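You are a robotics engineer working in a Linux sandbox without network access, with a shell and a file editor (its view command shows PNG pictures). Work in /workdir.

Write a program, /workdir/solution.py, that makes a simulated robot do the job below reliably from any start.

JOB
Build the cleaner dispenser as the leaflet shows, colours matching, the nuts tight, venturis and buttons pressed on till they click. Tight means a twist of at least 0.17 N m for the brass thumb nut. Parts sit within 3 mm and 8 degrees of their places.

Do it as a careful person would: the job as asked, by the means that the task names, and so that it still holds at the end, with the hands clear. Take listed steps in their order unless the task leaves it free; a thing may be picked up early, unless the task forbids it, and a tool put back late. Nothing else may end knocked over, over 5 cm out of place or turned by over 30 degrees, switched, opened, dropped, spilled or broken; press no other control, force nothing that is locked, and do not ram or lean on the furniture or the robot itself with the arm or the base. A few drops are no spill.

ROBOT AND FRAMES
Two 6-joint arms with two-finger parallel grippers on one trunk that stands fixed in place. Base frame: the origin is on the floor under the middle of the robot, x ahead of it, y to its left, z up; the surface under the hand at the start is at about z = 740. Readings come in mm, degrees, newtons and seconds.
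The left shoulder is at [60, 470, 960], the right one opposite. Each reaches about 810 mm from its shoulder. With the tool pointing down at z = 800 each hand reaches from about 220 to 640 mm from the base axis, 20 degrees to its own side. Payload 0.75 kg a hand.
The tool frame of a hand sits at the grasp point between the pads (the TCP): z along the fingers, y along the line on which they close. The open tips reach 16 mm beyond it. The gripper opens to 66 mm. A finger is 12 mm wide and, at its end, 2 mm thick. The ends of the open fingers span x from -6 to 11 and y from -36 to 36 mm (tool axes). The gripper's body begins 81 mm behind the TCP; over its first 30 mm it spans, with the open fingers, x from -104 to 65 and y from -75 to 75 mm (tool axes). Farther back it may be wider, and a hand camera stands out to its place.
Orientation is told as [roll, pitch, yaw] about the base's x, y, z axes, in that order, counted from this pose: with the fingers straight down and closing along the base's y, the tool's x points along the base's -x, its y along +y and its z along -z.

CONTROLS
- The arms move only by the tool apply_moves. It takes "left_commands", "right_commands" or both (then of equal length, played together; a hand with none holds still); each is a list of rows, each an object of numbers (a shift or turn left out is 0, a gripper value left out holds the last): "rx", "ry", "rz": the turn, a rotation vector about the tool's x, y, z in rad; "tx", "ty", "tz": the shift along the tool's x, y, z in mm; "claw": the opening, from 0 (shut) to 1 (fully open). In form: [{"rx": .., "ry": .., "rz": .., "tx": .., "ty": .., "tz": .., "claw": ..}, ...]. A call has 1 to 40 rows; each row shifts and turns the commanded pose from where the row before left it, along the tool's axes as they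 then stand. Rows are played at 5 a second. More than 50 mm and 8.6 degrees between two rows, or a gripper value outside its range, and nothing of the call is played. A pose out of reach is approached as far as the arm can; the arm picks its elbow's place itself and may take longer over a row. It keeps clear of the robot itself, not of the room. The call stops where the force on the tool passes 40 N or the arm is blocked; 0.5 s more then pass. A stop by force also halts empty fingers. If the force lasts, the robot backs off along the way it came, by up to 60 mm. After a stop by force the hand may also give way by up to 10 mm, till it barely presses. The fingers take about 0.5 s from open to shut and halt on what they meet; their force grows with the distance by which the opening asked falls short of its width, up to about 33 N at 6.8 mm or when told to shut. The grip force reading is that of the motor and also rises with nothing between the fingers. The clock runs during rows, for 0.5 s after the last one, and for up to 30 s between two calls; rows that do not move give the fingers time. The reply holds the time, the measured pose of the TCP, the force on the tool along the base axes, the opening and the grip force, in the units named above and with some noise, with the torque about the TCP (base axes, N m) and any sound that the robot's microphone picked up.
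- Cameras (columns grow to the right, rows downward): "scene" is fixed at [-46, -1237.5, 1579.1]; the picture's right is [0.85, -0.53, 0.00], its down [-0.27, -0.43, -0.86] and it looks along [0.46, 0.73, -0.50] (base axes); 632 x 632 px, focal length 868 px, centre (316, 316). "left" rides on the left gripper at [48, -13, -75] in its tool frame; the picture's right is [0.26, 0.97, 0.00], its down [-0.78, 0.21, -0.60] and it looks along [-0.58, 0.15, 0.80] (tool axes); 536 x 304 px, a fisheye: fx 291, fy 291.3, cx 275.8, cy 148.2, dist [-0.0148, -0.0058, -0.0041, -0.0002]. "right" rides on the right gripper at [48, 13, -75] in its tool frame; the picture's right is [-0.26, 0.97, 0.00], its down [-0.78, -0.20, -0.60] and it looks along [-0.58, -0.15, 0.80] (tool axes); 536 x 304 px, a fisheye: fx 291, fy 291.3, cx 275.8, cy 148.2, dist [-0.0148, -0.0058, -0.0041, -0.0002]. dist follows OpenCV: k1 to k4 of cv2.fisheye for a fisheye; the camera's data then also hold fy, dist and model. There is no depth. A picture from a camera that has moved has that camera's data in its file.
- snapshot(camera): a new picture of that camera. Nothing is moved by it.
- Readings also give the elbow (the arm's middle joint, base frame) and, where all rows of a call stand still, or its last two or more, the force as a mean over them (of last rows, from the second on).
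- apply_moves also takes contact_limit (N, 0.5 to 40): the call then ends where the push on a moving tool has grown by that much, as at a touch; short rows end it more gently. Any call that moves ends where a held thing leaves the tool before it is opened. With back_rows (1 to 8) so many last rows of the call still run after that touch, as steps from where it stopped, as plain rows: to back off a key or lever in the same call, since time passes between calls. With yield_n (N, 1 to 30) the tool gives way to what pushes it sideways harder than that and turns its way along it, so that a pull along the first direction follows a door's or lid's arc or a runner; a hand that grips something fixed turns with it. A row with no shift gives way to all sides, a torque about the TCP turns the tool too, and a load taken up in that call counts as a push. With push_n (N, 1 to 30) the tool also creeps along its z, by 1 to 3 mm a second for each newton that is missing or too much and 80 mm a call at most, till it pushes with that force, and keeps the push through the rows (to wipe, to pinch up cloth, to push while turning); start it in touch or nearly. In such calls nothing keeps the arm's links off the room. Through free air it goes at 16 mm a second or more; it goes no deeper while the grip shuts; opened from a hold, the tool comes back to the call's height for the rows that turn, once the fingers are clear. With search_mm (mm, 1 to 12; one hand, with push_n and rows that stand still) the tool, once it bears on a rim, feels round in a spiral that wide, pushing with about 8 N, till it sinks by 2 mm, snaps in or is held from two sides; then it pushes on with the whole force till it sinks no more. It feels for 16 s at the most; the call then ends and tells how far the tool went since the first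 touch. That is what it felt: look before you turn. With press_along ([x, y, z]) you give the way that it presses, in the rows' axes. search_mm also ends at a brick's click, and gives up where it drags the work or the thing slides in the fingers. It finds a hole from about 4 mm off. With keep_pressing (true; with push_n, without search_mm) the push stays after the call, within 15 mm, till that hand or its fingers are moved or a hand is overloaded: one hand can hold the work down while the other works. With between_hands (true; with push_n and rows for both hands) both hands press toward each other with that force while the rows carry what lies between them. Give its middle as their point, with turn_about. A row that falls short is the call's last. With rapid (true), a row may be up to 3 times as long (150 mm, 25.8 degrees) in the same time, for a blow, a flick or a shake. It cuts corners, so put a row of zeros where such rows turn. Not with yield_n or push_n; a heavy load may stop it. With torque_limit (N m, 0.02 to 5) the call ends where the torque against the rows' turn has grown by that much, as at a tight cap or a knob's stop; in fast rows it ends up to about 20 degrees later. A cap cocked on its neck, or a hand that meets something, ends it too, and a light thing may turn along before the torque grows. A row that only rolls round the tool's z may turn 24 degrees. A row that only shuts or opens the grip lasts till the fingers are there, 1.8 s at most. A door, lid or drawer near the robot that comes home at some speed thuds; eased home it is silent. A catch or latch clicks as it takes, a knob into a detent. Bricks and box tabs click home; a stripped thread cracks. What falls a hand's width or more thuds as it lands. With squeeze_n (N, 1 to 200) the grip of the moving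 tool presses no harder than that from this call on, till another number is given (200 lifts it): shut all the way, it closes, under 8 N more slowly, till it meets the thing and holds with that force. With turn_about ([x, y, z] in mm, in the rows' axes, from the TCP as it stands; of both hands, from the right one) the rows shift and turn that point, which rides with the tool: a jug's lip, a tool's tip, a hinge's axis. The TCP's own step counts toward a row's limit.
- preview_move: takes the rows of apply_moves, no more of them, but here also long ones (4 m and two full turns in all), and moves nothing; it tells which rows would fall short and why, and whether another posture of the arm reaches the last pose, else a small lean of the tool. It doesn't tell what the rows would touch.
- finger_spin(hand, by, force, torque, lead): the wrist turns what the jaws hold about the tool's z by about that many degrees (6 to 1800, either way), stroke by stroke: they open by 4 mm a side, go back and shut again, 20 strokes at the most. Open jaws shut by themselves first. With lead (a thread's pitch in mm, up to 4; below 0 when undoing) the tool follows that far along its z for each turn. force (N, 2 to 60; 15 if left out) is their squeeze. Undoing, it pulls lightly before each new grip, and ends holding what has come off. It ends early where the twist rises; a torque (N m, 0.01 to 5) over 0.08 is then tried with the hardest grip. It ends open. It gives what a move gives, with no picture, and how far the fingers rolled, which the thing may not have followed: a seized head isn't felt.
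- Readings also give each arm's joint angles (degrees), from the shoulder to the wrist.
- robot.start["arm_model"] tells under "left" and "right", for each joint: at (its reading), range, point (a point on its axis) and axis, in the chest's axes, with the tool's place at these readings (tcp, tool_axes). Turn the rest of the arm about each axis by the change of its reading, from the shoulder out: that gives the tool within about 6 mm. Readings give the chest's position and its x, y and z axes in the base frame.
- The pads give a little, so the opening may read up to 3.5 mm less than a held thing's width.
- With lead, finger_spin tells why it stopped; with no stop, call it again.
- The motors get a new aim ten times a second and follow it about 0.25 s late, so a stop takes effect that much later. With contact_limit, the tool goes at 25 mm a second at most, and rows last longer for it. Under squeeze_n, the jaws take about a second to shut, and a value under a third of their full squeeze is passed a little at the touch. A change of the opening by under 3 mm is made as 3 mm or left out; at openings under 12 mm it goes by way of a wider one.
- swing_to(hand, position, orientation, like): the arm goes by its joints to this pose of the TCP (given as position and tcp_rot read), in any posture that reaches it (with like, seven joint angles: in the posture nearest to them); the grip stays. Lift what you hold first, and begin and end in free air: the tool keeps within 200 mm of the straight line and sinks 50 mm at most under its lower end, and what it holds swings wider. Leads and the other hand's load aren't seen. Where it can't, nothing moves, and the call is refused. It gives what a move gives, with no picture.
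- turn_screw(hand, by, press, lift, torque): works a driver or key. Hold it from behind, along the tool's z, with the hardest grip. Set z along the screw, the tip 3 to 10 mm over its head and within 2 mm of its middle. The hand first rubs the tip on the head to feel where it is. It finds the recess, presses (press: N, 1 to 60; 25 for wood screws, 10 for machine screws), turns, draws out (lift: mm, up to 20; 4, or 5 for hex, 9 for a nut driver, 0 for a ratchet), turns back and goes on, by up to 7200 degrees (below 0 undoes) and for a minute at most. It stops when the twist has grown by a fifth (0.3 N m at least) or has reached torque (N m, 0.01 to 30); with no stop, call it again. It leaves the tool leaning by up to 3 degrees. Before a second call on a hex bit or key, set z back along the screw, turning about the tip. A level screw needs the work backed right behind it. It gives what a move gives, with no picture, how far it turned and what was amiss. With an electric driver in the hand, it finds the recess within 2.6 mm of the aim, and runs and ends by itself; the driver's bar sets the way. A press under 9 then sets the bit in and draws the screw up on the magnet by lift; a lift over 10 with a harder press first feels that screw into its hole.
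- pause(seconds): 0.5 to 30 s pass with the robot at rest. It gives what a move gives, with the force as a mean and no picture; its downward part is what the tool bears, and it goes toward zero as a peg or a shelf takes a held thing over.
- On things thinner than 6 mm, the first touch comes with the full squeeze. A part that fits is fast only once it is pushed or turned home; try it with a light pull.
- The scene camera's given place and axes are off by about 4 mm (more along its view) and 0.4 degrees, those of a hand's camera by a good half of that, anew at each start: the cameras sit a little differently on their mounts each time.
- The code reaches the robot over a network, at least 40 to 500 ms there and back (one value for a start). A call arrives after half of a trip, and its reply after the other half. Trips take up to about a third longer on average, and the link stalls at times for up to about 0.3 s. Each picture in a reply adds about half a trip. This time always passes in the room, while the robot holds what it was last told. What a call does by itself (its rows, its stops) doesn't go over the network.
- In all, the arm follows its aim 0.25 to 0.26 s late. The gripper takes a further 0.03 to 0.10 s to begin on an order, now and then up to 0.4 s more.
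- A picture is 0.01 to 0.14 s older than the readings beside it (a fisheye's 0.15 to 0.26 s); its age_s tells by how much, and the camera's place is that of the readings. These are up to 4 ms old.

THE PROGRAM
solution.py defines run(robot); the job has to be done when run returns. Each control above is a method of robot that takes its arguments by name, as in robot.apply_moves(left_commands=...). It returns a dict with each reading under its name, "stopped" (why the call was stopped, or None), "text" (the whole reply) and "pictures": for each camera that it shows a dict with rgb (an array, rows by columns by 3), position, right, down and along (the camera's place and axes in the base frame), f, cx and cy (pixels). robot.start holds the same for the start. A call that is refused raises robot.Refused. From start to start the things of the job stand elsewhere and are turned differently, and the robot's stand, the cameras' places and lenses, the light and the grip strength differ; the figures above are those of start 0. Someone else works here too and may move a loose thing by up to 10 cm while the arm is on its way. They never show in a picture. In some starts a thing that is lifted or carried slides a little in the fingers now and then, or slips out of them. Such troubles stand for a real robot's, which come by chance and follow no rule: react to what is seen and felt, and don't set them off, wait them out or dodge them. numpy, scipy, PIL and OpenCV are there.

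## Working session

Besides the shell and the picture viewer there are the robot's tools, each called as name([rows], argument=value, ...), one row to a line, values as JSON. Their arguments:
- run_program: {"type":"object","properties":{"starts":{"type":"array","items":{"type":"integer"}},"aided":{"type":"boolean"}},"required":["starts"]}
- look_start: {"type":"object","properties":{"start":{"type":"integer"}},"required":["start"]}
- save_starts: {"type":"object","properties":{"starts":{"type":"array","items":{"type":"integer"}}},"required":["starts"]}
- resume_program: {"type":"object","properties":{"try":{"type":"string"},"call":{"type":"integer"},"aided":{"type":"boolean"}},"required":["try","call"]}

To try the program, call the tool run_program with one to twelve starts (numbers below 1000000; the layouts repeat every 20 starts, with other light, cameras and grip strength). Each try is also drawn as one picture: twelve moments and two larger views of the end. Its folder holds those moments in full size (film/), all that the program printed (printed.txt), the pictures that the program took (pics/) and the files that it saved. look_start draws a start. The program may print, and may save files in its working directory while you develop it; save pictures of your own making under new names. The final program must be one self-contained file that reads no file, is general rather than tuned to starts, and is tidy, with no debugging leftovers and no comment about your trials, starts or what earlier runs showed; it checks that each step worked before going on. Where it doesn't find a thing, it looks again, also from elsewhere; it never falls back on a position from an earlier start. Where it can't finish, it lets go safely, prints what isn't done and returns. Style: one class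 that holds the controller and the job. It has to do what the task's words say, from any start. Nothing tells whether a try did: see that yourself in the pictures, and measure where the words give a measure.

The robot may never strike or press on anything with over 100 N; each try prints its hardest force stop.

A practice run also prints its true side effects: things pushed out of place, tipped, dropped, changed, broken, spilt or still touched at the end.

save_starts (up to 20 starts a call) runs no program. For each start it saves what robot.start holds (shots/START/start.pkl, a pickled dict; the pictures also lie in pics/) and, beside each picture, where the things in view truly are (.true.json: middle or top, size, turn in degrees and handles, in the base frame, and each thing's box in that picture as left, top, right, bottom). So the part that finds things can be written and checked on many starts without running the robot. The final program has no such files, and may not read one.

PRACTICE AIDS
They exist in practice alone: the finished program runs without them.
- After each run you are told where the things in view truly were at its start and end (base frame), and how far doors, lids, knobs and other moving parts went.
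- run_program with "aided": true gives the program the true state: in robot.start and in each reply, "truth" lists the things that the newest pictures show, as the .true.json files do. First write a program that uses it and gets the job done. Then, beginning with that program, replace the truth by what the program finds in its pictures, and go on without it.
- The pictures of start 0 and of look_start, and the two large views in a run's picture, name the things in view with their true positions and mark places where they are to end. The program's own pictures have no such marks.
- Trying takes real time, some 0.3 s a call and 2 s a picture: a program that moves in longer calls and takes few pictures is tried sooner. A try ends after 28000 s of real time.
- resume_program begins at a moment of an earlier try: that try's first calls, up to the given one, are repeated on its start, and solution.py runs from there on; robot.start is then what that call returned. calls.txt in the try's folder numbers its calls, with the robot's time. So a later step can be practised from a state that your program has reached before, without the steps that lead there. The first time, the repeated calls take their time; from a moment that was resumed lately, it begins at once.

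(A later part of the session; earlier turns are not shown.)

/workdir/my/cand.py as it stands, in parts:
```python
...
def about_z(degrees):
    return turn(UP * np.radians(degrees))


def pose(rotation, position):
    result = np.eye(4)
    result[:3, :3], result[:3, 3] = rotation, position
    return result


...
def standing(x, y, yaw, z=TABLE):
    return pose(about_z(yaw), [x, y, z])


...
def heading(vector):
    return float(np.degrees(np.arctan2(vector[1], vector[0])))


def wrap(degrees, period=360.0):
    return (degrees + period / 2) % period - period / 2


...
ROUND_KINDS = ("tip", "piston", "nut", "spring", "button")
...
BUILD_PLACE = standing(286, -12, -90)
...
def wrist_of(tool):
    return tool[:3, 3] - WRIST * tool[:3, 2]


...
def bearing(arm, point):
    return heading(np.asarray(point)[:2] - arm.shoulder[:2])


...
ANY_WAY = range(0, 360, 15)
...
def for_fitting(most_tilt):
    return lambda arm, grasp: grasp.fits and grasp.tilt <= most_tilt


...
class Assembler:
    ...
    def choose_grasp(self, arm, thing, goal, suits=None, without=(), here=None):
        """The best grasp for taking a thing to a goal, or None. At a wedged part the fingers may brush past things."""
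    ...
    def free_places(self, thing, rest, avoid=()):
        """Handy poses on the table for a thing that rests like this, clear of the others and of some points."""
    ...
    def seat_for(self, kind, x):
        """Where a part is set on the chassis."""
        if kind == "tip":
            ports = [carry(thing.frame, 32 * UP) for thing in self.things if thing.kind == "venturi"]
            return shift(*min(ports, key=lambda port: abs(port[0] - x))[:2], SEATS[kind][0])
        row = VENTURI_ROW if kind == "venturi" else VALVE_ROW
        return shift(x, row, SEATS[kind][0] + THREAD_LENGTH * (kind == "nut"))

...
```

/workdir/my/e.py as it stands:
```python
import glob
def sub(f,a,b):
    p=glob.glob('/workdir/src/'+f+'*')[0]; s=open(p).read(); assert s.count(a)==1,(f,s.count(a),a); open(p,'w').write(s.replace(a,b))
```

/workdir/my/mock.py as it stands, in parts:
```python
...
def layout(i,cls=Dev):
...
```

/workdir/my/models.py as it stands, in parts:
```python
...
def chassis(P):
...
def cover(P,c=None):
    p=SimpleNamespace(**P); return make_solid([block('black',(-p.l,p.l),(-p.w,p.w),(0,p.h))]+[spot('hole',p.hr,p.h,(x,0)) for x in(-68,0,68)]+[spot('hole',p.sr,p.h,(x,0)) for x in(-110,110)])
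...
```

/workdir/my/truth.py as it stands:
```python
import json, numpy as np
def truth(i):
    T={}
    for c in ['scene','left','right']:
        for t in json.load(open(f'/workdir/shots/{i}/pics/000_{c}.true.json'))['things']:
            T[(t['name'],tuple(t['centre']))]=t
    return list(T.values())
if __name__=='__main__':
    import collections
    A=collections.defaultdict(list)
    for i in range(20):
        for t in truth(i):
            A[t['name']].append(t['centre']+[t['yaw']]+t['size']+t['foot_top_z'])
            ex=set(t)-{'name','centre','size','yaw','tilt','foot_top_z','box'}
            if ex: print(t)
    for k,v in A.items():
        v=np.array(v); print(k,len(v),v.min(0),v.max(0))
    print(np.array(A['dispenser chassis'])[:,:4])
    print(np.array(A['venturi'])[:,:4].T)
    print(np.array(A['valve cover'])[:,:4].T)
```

View /workdir/my/a.png

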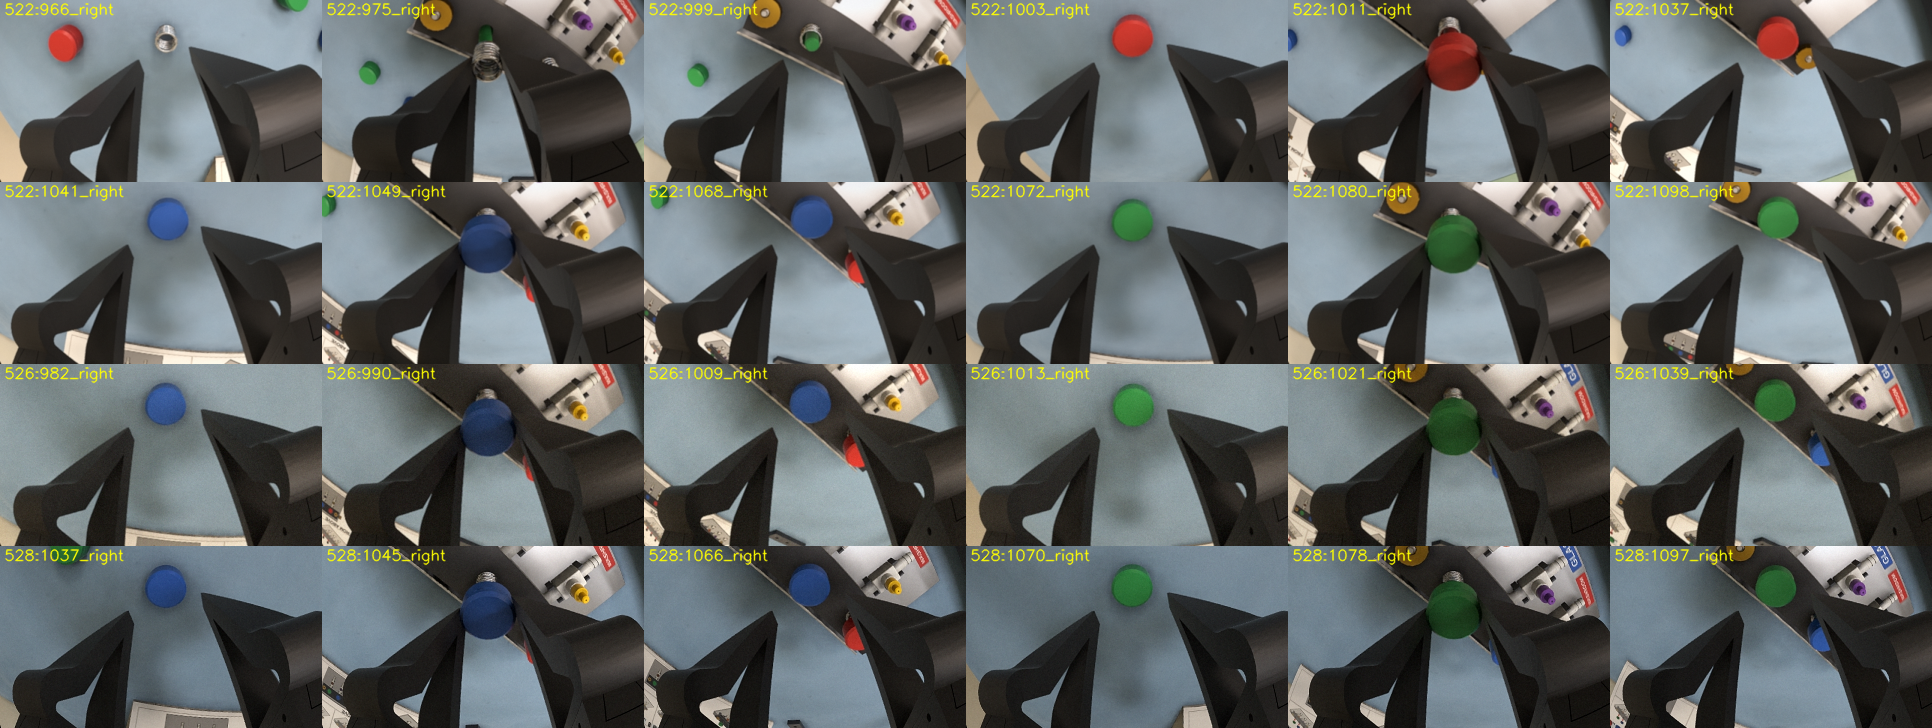

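```bash
cd /workdir; sed -n 100,420p src/f_sense.py; grep -n "alike" src/*.py
```

```text
        return slopes

    def match(self, view, thing):
        """Fits a thing's outline in a picture, near where it is thought to be."""
        number = [other is thing for other in self.known()].index(True)
        bodies, slopes = self.bodies(view), self.sight_slopes(view, thing)
        lever = adjoint(bodies[number][1] @ shift(*thing.solid.middle))
        prior = slopes @ self.doubt @ slopes.T + lever @ variances(PICTURE_NOISE) @ lever.T
        group = [number] + [k for k, other in enumerate(self.known()) if other.holder is thing and other.fitted]
        result = fit(view, bodies, group, self.camera(view.arm)[2, :3], prior)
        if result is None or result.surprise > 40:
            return None
        result.slopes, result.prior = slopes, prior
        result.moved = np.linalg.norm(np.linalg.solve(lever, result.twist) * [1, 1, 1, 200, 200, 200])
        return result

    def measure(self, view, thing, least=0.4, support=9):
        """Learns from a thing's outline in a picture. Gives the fit, or None if it was not seen."""
        if thing is self.cover:
            least += 0.13  # its long edges fit anywhere along it
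        for first in (True, False):
            result = self.match(view, thing)
            if result is None or result.quality < least or result.support < support:
                return None
            again = first and result.moved > 6
            self.absorb(result.slopes, result.prior, result, keep_doubt=again)
            if not again:
                return result

    def remeasure(self, view, thing, spread):
        """Measures a thing that may have shifted by about so much; it is taken to have only where that fits better."""
        stayed, doubt = self.match(view, thing), self.doubt.copy()
        self.loosen(thing, spread)
        shifted = self.match(view, thing)
        if shifted is None or shifted.quality < (1.15 * stayed.quality + 0.02 if stayed else 0.4):
            self.doubt = doubt
        return self.measure(view, thing)

    def measure_fingers(self, view):
        """Learns from the outline of both fingers how the camera sits on the hand."""
        def edges_at(move):
            return finger_edges(view, move @ inverse(arm.mount), arm.opening)

        arm = view.arm
        slopes = np.zeros((6, len(self.doubt)))
        slopes[:, arm.slot:][:, MOUNT] = -np.eye(6)
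        prior = slopes @ self.doubt @ slopes.T + variances([0.1] * 3 + [0.03] * 3)
        view.hidden = np.zeros_like(view.hidden)
        depths = np.outer((0, -1.5, 1.5, -3, 3), prior[2] / np.sqrt(prior[2, 2]))
        results = [fit_outline(view, edges_at, prior, depth) for depth in depths]
        result = max(filter(None, results), key=lambda result: result.quality, default=None)
        if result is not None and result.quality > 0.65:
            self.absorb(slopes, prior, result)
        view.hidden = finger_mask(view, inverse(arm.mount), arm.opening)

    # ------------------------------------------------------------ finding

    def spot_chassis(self, view):
        """Tries the chassis on each pair of its coloured labels or rings."""
        marks = {colour: [middle for _, middle in blobs_in(view.paints[colour] & ~view.hidden, 15)]
                 for _, colour, _ in CHANNELS}
        rows = (LABEL_ROW, PLATE_TOP), (VALVE_ROW, VALVE_TOP)
        from_base, guesses = inverse(self.camera(view.arm)), []
        for (start, first, _), (end, second, _) in combinations(CHANNELS, 2):
            for ends, (row, height) in product(product(marks[first], marks[second]), rows):
                a, b = self.on_level(view, np.array(ends), TABLE + height)
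                if abs(np.linalg.norm(b - a) / (end - start) - 1) < 0.2 and on_table(a):
                    frame = standing(*(a + b)[:2] / 2, heading(b - a)) @ shift(-(start + end) / 2, -row, 0)
                    mask = (silhouette(view, self.chassis.solid, from_base @ frame) > 0) & ~view.hidden
                    guesses.append(((mask & view.paints["steel"]).sum() / (mask.sum() + 1000), frame))
        before = self.chassis.frame, self.doubt.copy()
        for _, frame in sorted(guesses, key=lambda guess: -guess[0])[:3]:
            self.put_down(self.chassis, None, frame, [15, 15, 0.1, 0.05, 0.05, 5])
            if self.measure(view, self.chassis, 0.55, 80):
                return True
        self.chassis.frame, self.doubt = before
        return False

    def find_chassis(self, arm):
        """Finds the chassis afresh, looking first where it last was, or else straight ahead."""
        near = STRAIGHT_AHEAD if self.chassis.frame is None else carry(self.chassis.frame, [0, -20, 0])
        first_looks = [(near, angles) for angles in ((0, 0), (10, 30), (10, -30))]
        for point, angles in first_looks + list(self.survey_spots(arm)):
            view = self.look_at(arm, point, 320, *angles)
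            self.measure_fingers(view)
            if self.spot_chassis(view):
                return
        raise RuntimeError("the chassis is not to be seen")

    def covered(self, view, things, paint=None):
        from_base = inverse(self.camera(view.arm))
        return sum((silhouette(view, thing.solid, from_base @ self.place_of(thing), paint) for thing in things),
                   np.zeros(view.hidden.shape)) > 0

    def is_near(self, view, frame):
        return np.linalg.norm((frame - self.camera(view.arm))[:3, 3]) < 430

    def share_in_sight(self, view, thing, frame):
        return is_shown(view, project(view, carry(inverse(self.camera(view.arm)) @ frame, thing.solid.skin)), 0).mean()

    def lay_on_blob(self, view, thing, rest, blob, middle, unsure):
        """The pose in which a resting thing's silhouette best fills a patch of its colour, and how well (0 to 1)."""
        from_base = inverse(self.camera(view.arm))
        centre = carry(rest, thing.solid.middle)

        def lay(pixel, yaw):
            x, y, _ = self.on_level(view, pixel, TABLE + centre[2])
            frame = standing(x, y, yaw) @ shift(-centre[0], -centre[1], 0) @ rest
            return frame, silhouette(view, thing.solid, from_base @ frame)

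        frame, mask = lay(middle, 45)
        if not (0.3 < blob.sum() / (mask.sum() + 1) < 3 and on_table(frame[:3, 3]) and self.is_near(view, frame)):
            return None, 0.0
        evidence = np.where(blob, 1, np.where(unsure, 0, -1)).astype(np.float32)
        period = 180 if thing.kind in ("cover", "rack") else 360
        yaws = [0] if thing.kind in ROUND_KINDS and abs(rest[2, 2]) > 0.5 else np.arange(0, period, period / 24)
        for step in (period / 72, period / 216, 0):
            tries = [best_overlap(evidence, lay(middle, yaw)[1]) + (yaw,) for yaw in yaws]
            move, _, yaw = max(tries, key=lambda one: one[1])
            middle, yaws = middle + move, [yaw] if len(yaws) == 1 else yaw + step * np.arange(-1, 2)
        frame, mask = lay(middle, yaw)
        shown = (mask > 0) & (blob | ~unsure)
        whole = min(1.0, self.share_in_sight(view, thing, frame) / 0.8, shown.sum() / (0.6 * mask.sum() + 1))
        return frame, whole * (shown & blob).sum() / (shown | blob).sum()

    def spot_parts(self, view):
        """Looks for the missing things in the patches of their colours that nothing known accounts for."""
        brink = grown(np.pad(view.hidden[1:-1, 1:-1], 1, constant_values=True), 2)
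        state = "tumbled" if self.upset else "loose"
        for colour in dict.fromkeys(thing.colour for thing in self.things[1:] if thing.frame is None):
            paint, known = paint_of(colour), self.known()
            taken = view.hidden | grown(self.covered(view, known, paint), 3)
            unsure = taken | self.covered(view, known) | sum(view.paints[name] for name in [*HUES, colour]).astype(bool)
            rivals = {thing.kind: solid_of(thing.kind, thing.colour, state) for thing in self.things[1:]
                      if thing.colour == colour or paint_of(thing.colour) == paint != "plain"}
            for blob, middle in blobs_in(view.paints[colour] & ~taken, 40):
                guesses = []
                for kind, solid in rivals.items():
                    if kind in ROUND_KINDS and (blob & brink).any():
                        continue
                    like = SimpleNamespace(kind=kind, solid=solid)
                    for rest in [shift(0, 0, 3 * (kind == "tip"))] + self.upset * TUMBLED.get(kind, []):
                        frame, overlap = self.lay_on_blob(view, like, rest, blob, middle, unsure)
                        if overlap > 0.55:
                            guesses.append((overlap * self.try_pose(view, like, frame)[0], frame, kind))
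                if guesses:
                    _, frame, kind = max(guesses, key=lambda guess: guess[0])
                    self.adopt(view, kind, paint, frame)

    def supports(self):
        return [thing for thing in (self.chassis, self.rack, self.cover) if thing.frame is not None]

    def is_buried(self, thing, frame):
        """Whether a part on the table would be under the chassis, the cover or the rack."""
        for support in self.supports() if thing.kind in TUMBLED else ():
            off = carry(inverse(self.place_of(support)) @ frame, thing.solid.middle) - support.solid.centre[0]
            if (np.abs(off) < support.solid.half[0])[:2].all():
                return not (support is self.rack and thing.kind == "tip" and is_upright(frame))
        return False

    def could_lie(self, thing, frame):
        """Whether a pose is neither in the air, nor in the table, nor that of another part of the kind."""
        others = [(other, inverse(frame) @ self.place_of(other)) for other in self.known() if other is not thing]
        touching = (box_gap(carry(place, other.solid.skin), thing.solid) < 8 for other, place in others)
        doubles = (np.linalg.norm(carry(place, other.solid.middle) - thing.solid.middle) < 15
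                   for other, place in others if other.kind == thing.kind)
        borne = not is_perched(thing, frame) or any(touching)
        return borne and underside(thing, frame) > TABLE - 6 and not any(doubles)

    def spot_perched(self, view, thing):
        """Looks for a missing part on or against the chassis, the cover or the rack, where it may lie any way."""
        area, paint = self.covered(view, self.supports()) & ~view.hidden, paint_of(thing.colour)
        others = [other for other in self.known() if paint != "plain" or not is_among(other, self.supports())]
        taken = view.hidden | grown(self.covered(view, others, paint), 2)
        patches = standing_out(view, area & ~taken) if paint == "plain" else view.paints[thing.colour]
        like, tries = SimpleNamespace(kind=thing.kind, solid=solid_of(thing.kind, thing.colour, "tumbled")), []
        for blob, middle in blobs_in(patches & ~taken, 120):
            for height, degrees in product((22, 42), PERCHES[thing.kind]) if (area & grown(blob, 8)).any() else ():
                rest = lying(degrees, height) @ shift(*-like.solid.middle)
                frame, overlap = self.lay_on_blob(view, like, rest, blob, middle, taken)
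                if overlap > 0.28:
                    tries.append(self.try_pose(view, like, frame))
        if tries:
            eye, dice = self.camera(view.arm)[:3, 3], np.random.default_rng(0)
            for choice in range(PERCH_TRIES, 0, -1):
                tries.sort(key=lambda one: -one[0])
                _, frame = tries[dice.integers(min(len(tries), 1 + choice // 12))]
                tries.append(self.try_pose(view, like, jolted(like, frame, eye, dice)))
            _, frame = max(tries, key=lambda one: one[0])
            if is_perched(like, frame):
                self.accept(view, thing, frame, 0.62)

    def try_pose(self, view, thing, frame):
        """How well a thing near a pose fits the picture's edges and how many it explains; and the pose that fits."""
        camera = self.camera(view.arm)
        lever = adjoint(inverse(camera) @ shift(*carry(frame, thing.solid.middle)))
        prior = lever @ variances(resting_spread(thing, frame)) @ lever.T
        result = fit(view, [(thing.solid, inverse(camera) @ frame)] + self.bodies(view), [0], camera[2, :3], prior)
        if result is None:
            return 0.0, frame
        frame = camera @ twist_pose(result.twist) @ inverse(camera) @ frame
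        return self.could_lie(thing, frame) * result.quality * result.support ** (0.75 * self.upset), frame

    def adopt(self, view, kind, paint, frame):
        """Takes what was seen for a missing thing of its kind; the rack is known by the tips in it."""
        if kind == "rack":
            around = grown(silhouette(view, self.rack.solid, inverse(self.camera(view.arm)) @ frame), 4)
            if not any((view.paints[tip] & around).sum() > 20 for _, _, tip in CHANNELS):
                return
        for thing in self.things:
            if thing.frame is None and thing.kind == kind and paint_of(thing.colour) == paint:
                return None if self.is_buried(thing, frame) else self.accept(view, thing, frame, 0.5)

    def accept(self, view, thing, frame, least):
        """Notes where a missing thing is, if its outline fits there well enough."""
        thing.solid = solid_of(thing.kind, thing.colour, "loose" if is_upright(frame) else "tumbled")
        self.put_down(thing, None, frame, resting_spread(thing, frame), carry(frame, thing.solid.middle))
        if not self.measure(view, thing, least):
            thing.frame = None
        elif thing.kind == "button" and self.upset and is_reversed(view, inverse(self.camera(view.arm)) @ thing.frame):
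            frame = frame @ lying(180, 17.5)
            self.put_down(thing, None, frame, resting_spread(thing, frame), carry(frame, thing.solid.middle))
            self.measure(view, thing, least)

    def share_shown(self, view, thing):
        """The share of a thing's place in a picture that has its colour; not a number if too little is in sight."""
        others = [other for other in self.known() if not is_among(other, (thing, thing.holder, self.rack))]
        due = self.covered(view, [thing])
        free = due & ~view.hidden & ~self.covered(view, [] if thing.holder is view.arm else others)
        return view.paints[thing.colour][free].mean() if free.sum() > max(50, 0.4 * due.sum()) else np.nan

    def review(self, view, *measured, needed=False):
        """Forgets the loose things that are gone, measures the given ones and looks for those that are missing."""
        for thing in self.known():
            if thing.holder is None and thing is not self.chassis and self.is_near(view, thing.frame):
                if self.share_in_sight(view, thing, thing.frame) > 0.7 and self.share_shown(view, thing) < 0.2:
                    self.lose(thing)
        for thing in measured:
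            if thing.frame is not None and not self.measure(view, thing) and needed:
                by_colour = paint_of(thing.colour) != "plain" and self.share_shown(view, thing) > 0.6
                if not (by_colour and self.measure(view, thing, 0.28)):
                    self.lose(thing)
        self.spot_parts(view)

    def look_at(self, arm, point, distance, *angles):
        tool = viewpoint(arm, np.asarray(point, float), distance, *angles)
        stopped = self.travel(arm, tool, None if arm.held else FULL_OPENING)
        require(stopped in (None, "out of reach"), stopped)
        return self.look(arm)

    def survey_spots(self, arm):
        """Points of the table to look at, and how to turn the hand; later rounds look from elsewhere."""
        for angles in ((0, 0), (15, 35), (15, -35)):
            for x, y in TABLE_SIDES[arm.hand] + [(330, 0), (520, 0), (280, 250 * arm.side)] * any(angles):
                yield (x, y, TABLE), angles

    def calibrate(self, arm, views):
        """Learns from the chassis and the fingers how an arm and its camera truly stand."""
        self.take_turn(arm)
        for distance, tilt, swerve, spin in views:
            view = self.look_at(arm, carry(self.chassis.frame, 20 * UP), distance, tilt, swerve * arm.side, spin)
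            self.measure_fingers(view)
            if not self.measure(view, self.chassis, 0.5, 60) and not self.spot_chassis(view):
                self.find_chassis(arm)

    def survey(self, arm, wanted, at_least=0):
        """Looks over an arm's side of the table till the wanted things are found."""
        for number, (point, angles) in enumerate(self.survey_spots(arm)):
            if number >= at_least and all(thing.frame is not None for thing in wanted):
                return
            self.upset |= number > 10
            on_the_table = [thing for thing in self.known() if thing.holder is None]
            self.review(self.look_at(arm, point, 280, *angles), *on_the_table)
src/d_grasp.py:109:def alike(thing, frame):
src/g_plan.py:28:        places = alike(thing, goal)
```

```bash
cd /workdir; cat src/h_handle.py
```

```text
    # ------------------------------------------------------------ handling

    def persist(self, step, *arguments):
        """Does a step, taking it up again after each setback; where an arm met its limits, farther from them."""
        margin = 0.0
        for tries_left in range(7, -1, -1):
            self.left.margin = self.right.margin = margin
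            try:
                return step(*arguments)
            except Exception as setback:
                print(f"setback: {setback}")
                margin += 5 * ("out of reach" in str(setback))
                self.recover()
                if not tries_left:
                    raise

    def recover(self):
        """Notes what has slipped from the fingers and lifts the hands off the work."""
        self.call("pause", seconds=0.5)
        for arm in self.arms:
            if arm.held and arm.opening < 3:
                self.lose(arm.held)
                arm.held, self.upset = None, True
            tool = self.tool(arm)
            if tool[2, 3] < TABLE + 110:
                self.glide(arm, shift(0, 0, 25) @ tool, step=15)

    def travel(self, arm, goal, opening=None):
        """Goes up, across and down to a pose, only as high as the things on the way ask for."""
        start, obstacles, load = self.tool(arm), self.obstacles(), arm.held
        width = max(arm.opening, opening or 0)
        angles = self.angles_for(arm, goal, upright_angles(arm, goal))
        corners = [start, goal]
        if abs(angles[5] - arm.angles[5]) > np.radians(120):
            corners.insert(1, links(arm, (angles + arm.angles) / 2 + arm.offsets)[0])
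        for level in range(25, 130, 20) if load else (115,):
            raised_corners = []
            for tool in corners:
                low = lowest_point(tool, width)
                if load:
                    low = min(low, carry(tool @ load.frame, load.solid.skin)[:, 2].min())
                raised_corners.append(shift(0, 0, max(0.0, TABLE + level - low)) @ tool)
            path = [tool for ends in zip(raised_corners, raised_corners[1:]) for tool in between(*ends, 15, 6)]
            if all(self.gaps(tool, width, obstacles, load).min() > 14 for tool in path):
                break
        waypoints = [tool for tool in raised_corners if not any(np.allclose(tool, end) for end in (start, goal))]
        return self.glide(arm, *waypoints, goal, rest=2, opening=opening)

    def approach(self, arm, goal, at, opening=None):
        """Travels to a pose in free air, and learns there how the joints lag."""
        insist(self.travel(arm, self.lead_in(arm, goal, at), opening))
        insist(self.settle(arm, goal, learning=0.85))

    def park(self, arm):
        insist(self.travel(arm, arm.parked, FULL_OPENING))

    def arm_for(self, thing):
        return self.left if thing.kind in LEFT_HAND_KINDS else self.right

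    def take_turn(self, arm):
        """Sends the other arm out of the way."""
        other = self.arms[arm is self.left]
        if np.linalg.norm(self.miss(other, other.parked, PAD)) > 40:
            self.park(other)

    def search(self, thing):
        """Looks for a missing thing around where it last was, all over the table, and closely over the chassis."""
        arm = self.arm_for(thing) if thing.last is None else self.arms[bool(thing.last[1] < 0)]
        if thing.last is not None:
            self.search_around(thing, thing.last, (200, 15, 0), (320, 10, 30), (320, 10, -30))
        for looker in (arm, self.arms[arm is self.left]):
            if thing.frame is None:
                self.take_turn(looker)
                self.survey(looker, [thing])
        for x, y in product((-34, 34, -102, 102), (-15, 60)):
            self.search_around(thing, carry(self.chassis.frame, [x, y, 0]), (200, 8, 0))

    def search_around(self, thing, point, *looks):
        """Looks at a point of the table from some distances and sides, till a missing thing is found."""
        arm = self.arms[bool(point[1] < 0)]
        for look in looks:
            if thing.frame is None:
                self.take_turn(arm)
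                view = self.look_at(arm, np.r_[point[:2], TABLE], *look)
                self.measure(view, self.chassis)
                if self.upset and thing.kind in PERCHES:
                    self.spot_perched(view, thing)
                if thing.frame is None:
                    self.review(view)
                else:
                    self.confirm(arm, thing)

    def confirm(self, arm, thing):
        """Measures a perched part from both sides, and forgets it unless it is seen there."""
        for swerve in (35, -35):
            if thing.frame is not None:
                view = self.look_at(arm, carry(thing.frame, thing.solid.middle), 200, 12, swerve)
                self.measure(view, self.chassis)
                if not self.remeasure(view, thing, [3, 3, 5, 5, 5, 5]) or not self.could_lie(thing, thing.frame):
                    self.lose(thing)

    def seek(self, thing):
        """Finds a thing if it is missing. How one lies that may have tumbled is told from a second, close look."""
        if thing.frame is None:
            self.search(thing)
            if self.upset and thing.frame is not None and not is_perched(thing, thing.frame):
                self.lose(thing)
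                self.search(thing)
        if thing.frame is None:
            for other in self.known():
                if other.holder is None and paint_of(other.colour) == paint_of(thing.colour) != "plain":
                    self.lose(other)
            raise RuntimeError(f"a {thing.kind} is not to be found")

    def pick(self, arm, thing, grasp):
        """Takes a thing after a last look at it."""
        expected = self.place_of(thing)
        self.approach(arm, hover_over(expected @ grasp.frame), PAD, room_for(grasp.width))
        self.loosen(thing, resting_spread(thing, expected) * np.array([0.5, 0.5, 0, 0.5, 0.5, 0.4]))
        self.review(self.look(arm), thing, needed=True)
        require(thing.frame is not None and distance_between(expected, self.place_of(thing), [1] * 3 + [50] * 3) < 12,
                f"the {thing.kind} is not where it was")
        self.align(arm, self.place_of(thing) @ grasp.frame, PAD, 1.5)
        frame = inverse(self.tool(arm)) @ self.place_of(thing)
        self.set_fingers(arm, 0)
        if not is_gripped(arm, grasp):
            self.set_fingers(arm, room_for(grasp.width))
            self.lose(thing)
            raise RuntimeError(f"the fingers did not close on the {thing.kind}")
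        point = carry(frame, grasp.point)
        across = frame[:3, :3] @ grasp.frame[:3, 1] if grasp.flat else unit([0, 1, 0] - frame[1, 2] * frame[:3, 2])
        axes = turn(np.cross(across, [0, 1, 0])) @ frame[:3, :3]
        arm.held, arm.grasp = thing, grasp
        spin = 2.5 if thing.kind not in ROUND_KINDS and not grasp.flat else 0.4
        centred = pose(axes, point * [1, 0, 1] - axes @ grasp.point)
        self.put_down(thing, arm, centred, [0.8, 0.25, 0.8, spin, 2, spin], point)

    def let_go(self, arm, holder, frame, spread):
        """Opens the fingers, notes where the thing should now be and lifts the hand off it."""
        thing, arm.held = arm.held, None
        self.put_down(thing, holder, frame, spread, carry(frame, thing.solid.middle))
        self.set_fingers(arm, room_for(arm.grasp.width))
        self.lift_off(arm)

    def lift_off(self, arm):
        tool = self.tool(arm)
        self.glide(arm, shift(0, 0, 12) @ tool, hover_over(tool), step=15, rest=2)

    def inspect(self, arm):
        """Looks at how the held thing sits, which may have slid."""
        view = self.look(arm)
        seen = self.remeasure(view, arm.held, [3, 0.3, 3, 1, 8, 1 if arm.grasp.flat else 6])
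        return view, seen or self.remeasure(view, arm.held, [6, 0.5, 6, 3, 20, 10])

    def set_down(self, arm, place):
        """Puts the held thing on the table."""
        thing, place = arm.held, self.turned_to_suit(arm, place)
        self.approach(arm, shift(0, 0, 22) @ place @ inverse(thing.frame), PAD)
        self.inspect(arm)
        goal = place @ inverse(thing.frame)
        self.align(arm, raised(arm, goal, 4, PAD), PAD, 2.0)
        self.settle(arm, shift(0, 0, -0.5) @ goal)
        frame = levelled(self.place_of(thing))
        self.let_go(arm, None, frame, resting_spread(thing, frame))
        if place[2, 2] > 0.9999:
            self.review(self.look(arm), thing)
        else:
            self.lose(thing)

    def lay_down(self, arm):
        """Frees a hand of what it holds."""
        thing, obstacles = arm.held, self.obstacles()
        self.take_turn(arm)
        for rest in (np.eye(4), self.place_of(thing)):
            for place in self.free_places(thing, rest):
                if self.best_release(arm, thing, thing.frame, place, arm.grasp.width, obstacles)[0] < np.inf:
                    return self.set_down(arm, place)
        raise RuntimeError(f"no place for the {thing.kind}")

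    def shift_part(self, arm, thing, grasp, place):
        self.take_turn(arm)
        self.pick(arm, thing, grasp)
        self.set_down(arm, place)

    def move_aside(self, thing, avoid=(), handy=anywhere):
        """Sets a thing, or a neighbour that hems it in, on a free place clear of some points; or rakes it out."""
        neighbours = self.in_the_way(carry(self.place_of(thing), thing.solid.skin), 25, thing)
        for mover, suits in [(thing, handy), *((other, anywhere) for other in neighbours + [thing])]:
            places = list(islice(filter(suits, self.free_places(mover, mover.frame, avoid)), 15))
            usual = self.arm_for(mover)
            for arm, place in product((usual, self.arms[usual is self.left]), places):
                grasp = self.choose_grasp(arm, mover, place)
                if grasp:
                    return self.shift_part(arm, mover, grasp, place)
        arm = self.arms[bool(self.place_of(thing)[1, 3] < 0)]
        inward = (arm.shoulder - self.place_of(thing)[:3, 3]) * [1, 1, 0]
        if thing.holder is None and (is_perched(thing, thing.frame) or not is_upright(thing.frame)):
            far = np.linalg.norm(inward) > REACH - 20
            return self.rake(arm, thing, 55 * unit(inward) if far else 30 * self.way_out(thing))
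        self.lose(thing)
        raise RuntimeError(f"no way to move the {thing.kind}")

    def make_handy(self, thing, goal, suits):
        """Brings a part that can't be taken to its goal as it lies one step nearer to that."""
        arm, here = self.arm_for(thing), self.place_of(thing)
        if is_perched(thing, here):
            return self.move_aside(thing)
        if is_upright(here):
            return self.move_aside(thing, handy=lambda place: self.choose_grasp(arm, thing, goal, suits, here=place))
        grasp = self.choose_roll(arm, thing, here)
        if grasp:
            return self.shift_part(arm, thing, grasp, grasp.end)
        nudges = [shift(x, y, 0) for x, y in product((-10, 10), repeat=2)]
        self.move_aside(thing, handy=lambda place: all(self.choose_roll(arm, thing, nudge @ place) for nudge in nudges))
```

```bash
cd /workdir/my; python3 - <<'E'
from e import sub
sub('f_sense','''np.arange(0, period, period / 24)''','''np.arange(-period, 0, period / 24)''')
sub('d_grasp','''    """The poses in which a thing looks as it does in this one."""
    turns = ANY_WAY if thing.kind in ROUND_KINDS else (0, 180) if thing.kind == "cover" else (0,)
    return [frame @ pose(about_z(degrees), [0, 0, 0]) for degrees in turns]''','''    """The poses that are as good as this one: a round part may be turned about its axis."""
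    turns = ANY_WAY if thing.kind in ROUND_KINDS else (0,)
    return [frame @ pose(about_z(degrees), [0, 0, 0]) for degrees in turns]''')
E
cat mock.py; cd ..; python3 my/build.py my/cand.py && python3 my/lint.py my/cand.py; diff my/cand.py my/solution_075.py; cat src/e_core.py | head -60
```

```text
"""planner check over the 20 layouts, no simulation"""
from dev import *
from truth import truth
KIND={'chassis':'chassis','cover':'cover','venturi':'venturi','piston':'piston','tip':'tip','spring':'spring','button':'button'}
def layout(i,cls=Dev):
    S=pickle.load(open(f'/workdir/shots/{i}/start.pkl','rb')); J=cls(SimpleNamespace(start=S,n=0,t=0)); J.pics=[]
    for t in truth(i):
        w=t['name'].split(); kind=w[-1]; F=standing(*t['centre'][:2],t['yaw'],743 if kind=='tip' else 740)
        F=F@shift(8,-2,0) if kind=='chassis' else F@shift(0,7,0) if kind=='venturi' else F
        for th in J.things:
            if th.kind==kind and th.frame is None and (th.colour==w[0] or w[0] not in HUES): th.frame=F; break
    tips=[t for t in J.known() if t.kind=='tip']
    if len(tips)==3: J.rack.frame=standing(*np.mean([t.frame[:2,3] for t in tips],0),heading(tips[0].frame[:3,0]))
    return J
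2259 lines
unused top []
dups []
unused methods []
unused fields []
unused in anywhere {'place'}
unused in for_fitting {'arm'}
unused in on_valve {'arm'}
undefined []
lines 2260 >120 0 >130 0 max 120
978,979c978,979
<     """The poses that are as good as this one: a round part may be turned about its axis."""
<     turns = ANY_WAY if thing.kind in ROUND_KINDS else (0,)
---
>     """The poses in which a thing looks as it does in this one."""
>     turns = ANY_WAY if thing.kind in ROUND_KINDS else (0, 180) if thing.kind == "cover" else (0,)
1381c1381
<         yaws = [0] if thing.kind in ROUND_KINDS and abs(rest[2, 2]) > 0.5 else np.arange(-period, 0, period / 24)
---
>         yaws = [0] if thing.kind in ROUND_KINDS and abs(rest[2, 2]) > 0.5 else np.arange(0, period, period / 24)
class Assembler:
    """Drives both arms, keeps track of the parts and builds the dispenser."""

    def __init__(self, robot):
        self.robot = robot
        self.arms = [make_arm(robot.start, hand, 24 * k) for k, hand in enumerate(("left", "right"))]
        self.left, self.right = self.arms
        self.things = make_things(2 * len(ARM_DOUBT))
        self.chassis, self.rack, self.cover = self.things[:3]
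        self.doubt = np.diag(np.r_[ARM_DOUBT, ARM_DOUBT, np.zeros(6 * len(self.things))] ** 2)
        self.heard = ""
        self.upset = False
        self.take_readings(robot.start)

    # ------------------------------------------------------------ moving

    def call(self, control, **arguments):
        try:
            reply = getattr(self.robot, control)(**arguments)
        except self.robot.Refused as refusal:
            raise RuntimeError(f"{control} was refused: {refusal}") from refusal
        self.heard += reply["text"]
        self.take_readings(reply)
        return reply

    def take_readings(self, reply):
        for arm in self.arms:
            if arm.hand + "_position" in reply:
                near = np.radians(reply[arm.hand + "_joint angles"])[JOINTS]
                self.note_angles(arm, solve_angles(arm, read_pose(reply, arm.hand), near))
                arm.opening, arm.torque = reply[arm.hand + "_gripper_width"], reply[arm.hand + "_torque"]

    def note_angles(self, arm, angles):
        """What was learnt about the arm's play holds less, the farther the arm has gone since."""
        kept = np.exp(-max(0.0, np.linalg.norm((angles - arm.angles) * [1, 0.6, 0.4, 0.5, 0.5, 0.4]) - 0.002) / 0.5)
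        play = np.arange(len(self.doubt))[arm.slot:][PLAY]
        self.doubt[play] *= kept
        self.doubt[:, play] *= kept
        self.doubt[play, play] += (1 - kept ** 2) * ARM_DOUBT[PLAY] ** 2
        arm.play, arm.angles = twist_pose(kept * pose_twist(arm.play)), angles

    def tool(self, arm):
        """Where the tool truly is."""
        return arm.stand @ links(arm, arm.angles + arm.offsets)[0] @ arm.play

    def angles_for(self, arm, tool, near):
        goal = drawn_in(arm, inverse(arm.stand) @ tool @ inverse(arm.play))
        return solve_angles(arm, goal, near + arm.offsets) - arm.offsets

    def swing(self, arm, aim, wait=True):
        """Gives the joints an aim outright, which is more exact than rows are."""
        frame = links(arm, aim)[0]
        angles = Rotation.from_matrix(frame[:3, :3] @ FINGERS_DOWN).as_euler("xyz", degrees=True)
        try:
            stopped = self.call("swing_to", hand=arm.hand, position=frame[:3, 3].tolist(), orientation=angles.tolist(),
                                like=np.insert(np.degrees(aim), 2, 0).tolist())["stopped"]
        except RuntimeError:
            return self.play_aims(arm, [aim], rest=3)
        if wait:
            self.call("pause", seconds=0.5)
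```

```bash
cd /workdir/my; cat > cov_check.py <<'E'
from mock import *
J=layout(0)
for t in J.things[3:]: t.frame=None
J.chassis.frame=BUILD_PLACE
arm=J.right; cover=J.cover
seat=J.seat_for('cover',0.0); goal=J.chassis.frame@seat
easiest=J.choose_grasp(arm,cover,goal,for_fitting(60),here=goal)
print('easiest tilt',easiest.tilt,'cost',easiest.cost)
suits=for_fitting(max(48,easiest.tilt))
for yaw in (-150,-130,-110,-90,-70,-55,-40):
    row=[]
    for x,y in [(620,-560),(640,-480),(640,-400),(625,-320),(600,-240),(520,-480),(520,-330)]:
        cover.frame=standing(x,y,yaw)
        g=J.choose_grasp(arm,cover,goal,suits)
        if g:
            T=cover.frame@g.frame
            tw=wrap(heading(T[:3,1])-90-bearing(arm,wrist_of(T)))
            row.append('%5.1f t%2d w%4d'%(g.cost,g.tilt,tw))
        else:
            ok=None
            for place in islice(filter(lambda p:J.choose_grasp(arm,cover,goal,suits,here=p),J.free_places(cover,cover.frame)),15):
                if J.choose_grasp(arm,cover,place): ok=place;break
            row.append('  via %s'%(np.round(ok[:2,3]).astype(int) if ok is not None else 'NONE'))
    print(yaw,' | '.join(row))
E
time python3 cov_check.py
```

```text
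easiest tilt 0 cost 2.193135370135904
-150   4.2 t 0 w  38 |   3.9 t 0 w  30 |   3.9 t 4 w  23 |   3.8 t 4 w  15 |   3.7 t 4 w   7 |   3.9 t 0 w  31 |   3.6 t 0 w  12
-130   4.9 t 0 w  58 |   4.6 t 0 w  50 |   4.5 t 4 w  43 |   4.2 t 4 w  35 |   4.0 t 4 w  27 |   4.6 t 0 w  50 |   4.0 t 0 w  32
-110   6.0 t 0 w  78 |   5.5 t 0 w  70 |   5.3 t 4 w  64 |   4.9 t 4 w  56 |   4.6 t 4 w  47 |   5.6 t 0 w  70 |   4.7 t 0 w  52
-90   7.4 t 0 w  98 |   6.8 t 0 w  90 |   6.5 t 0 w  82 |   6.0 t 4 w  76 |   5.5 t 4 w  67 |   6.8 t 0 w  90 |   5.7 t 0 w  72
-70   9.2 t 0 w 118 |   8.4 t 0 w 110 |   7.8 t 0 w 102 |   7.3 t 0 w  94 |   7.0 t 0 w  86 |   8.5 t 0 w 110 |   7.0 t 0 w  92
-55   via [ 620 -555] |   9.9 t 0 w 125 |   9.1 t 0 w 117 |   8.4 t 0 w 109 |   8.0 t 0 w 101 |   9.9 t 0 w 125 |   8.2 t 0 w 107
-40   via [ 620 -555] |   via [ 635 -480] |   via [ 620 -405] |   9.8 t 0 w 124 |   9.2 t 0 w 116 |   via [ 515 -480] |   9.6 t 0 w 122
real	0m2.715s
user	0m2.549s
sys	0m0.102s
```

```bash
cd /workdir; cp my/cand.py solution.py; cp -r src my/src_077
```

```text
(no output)
```

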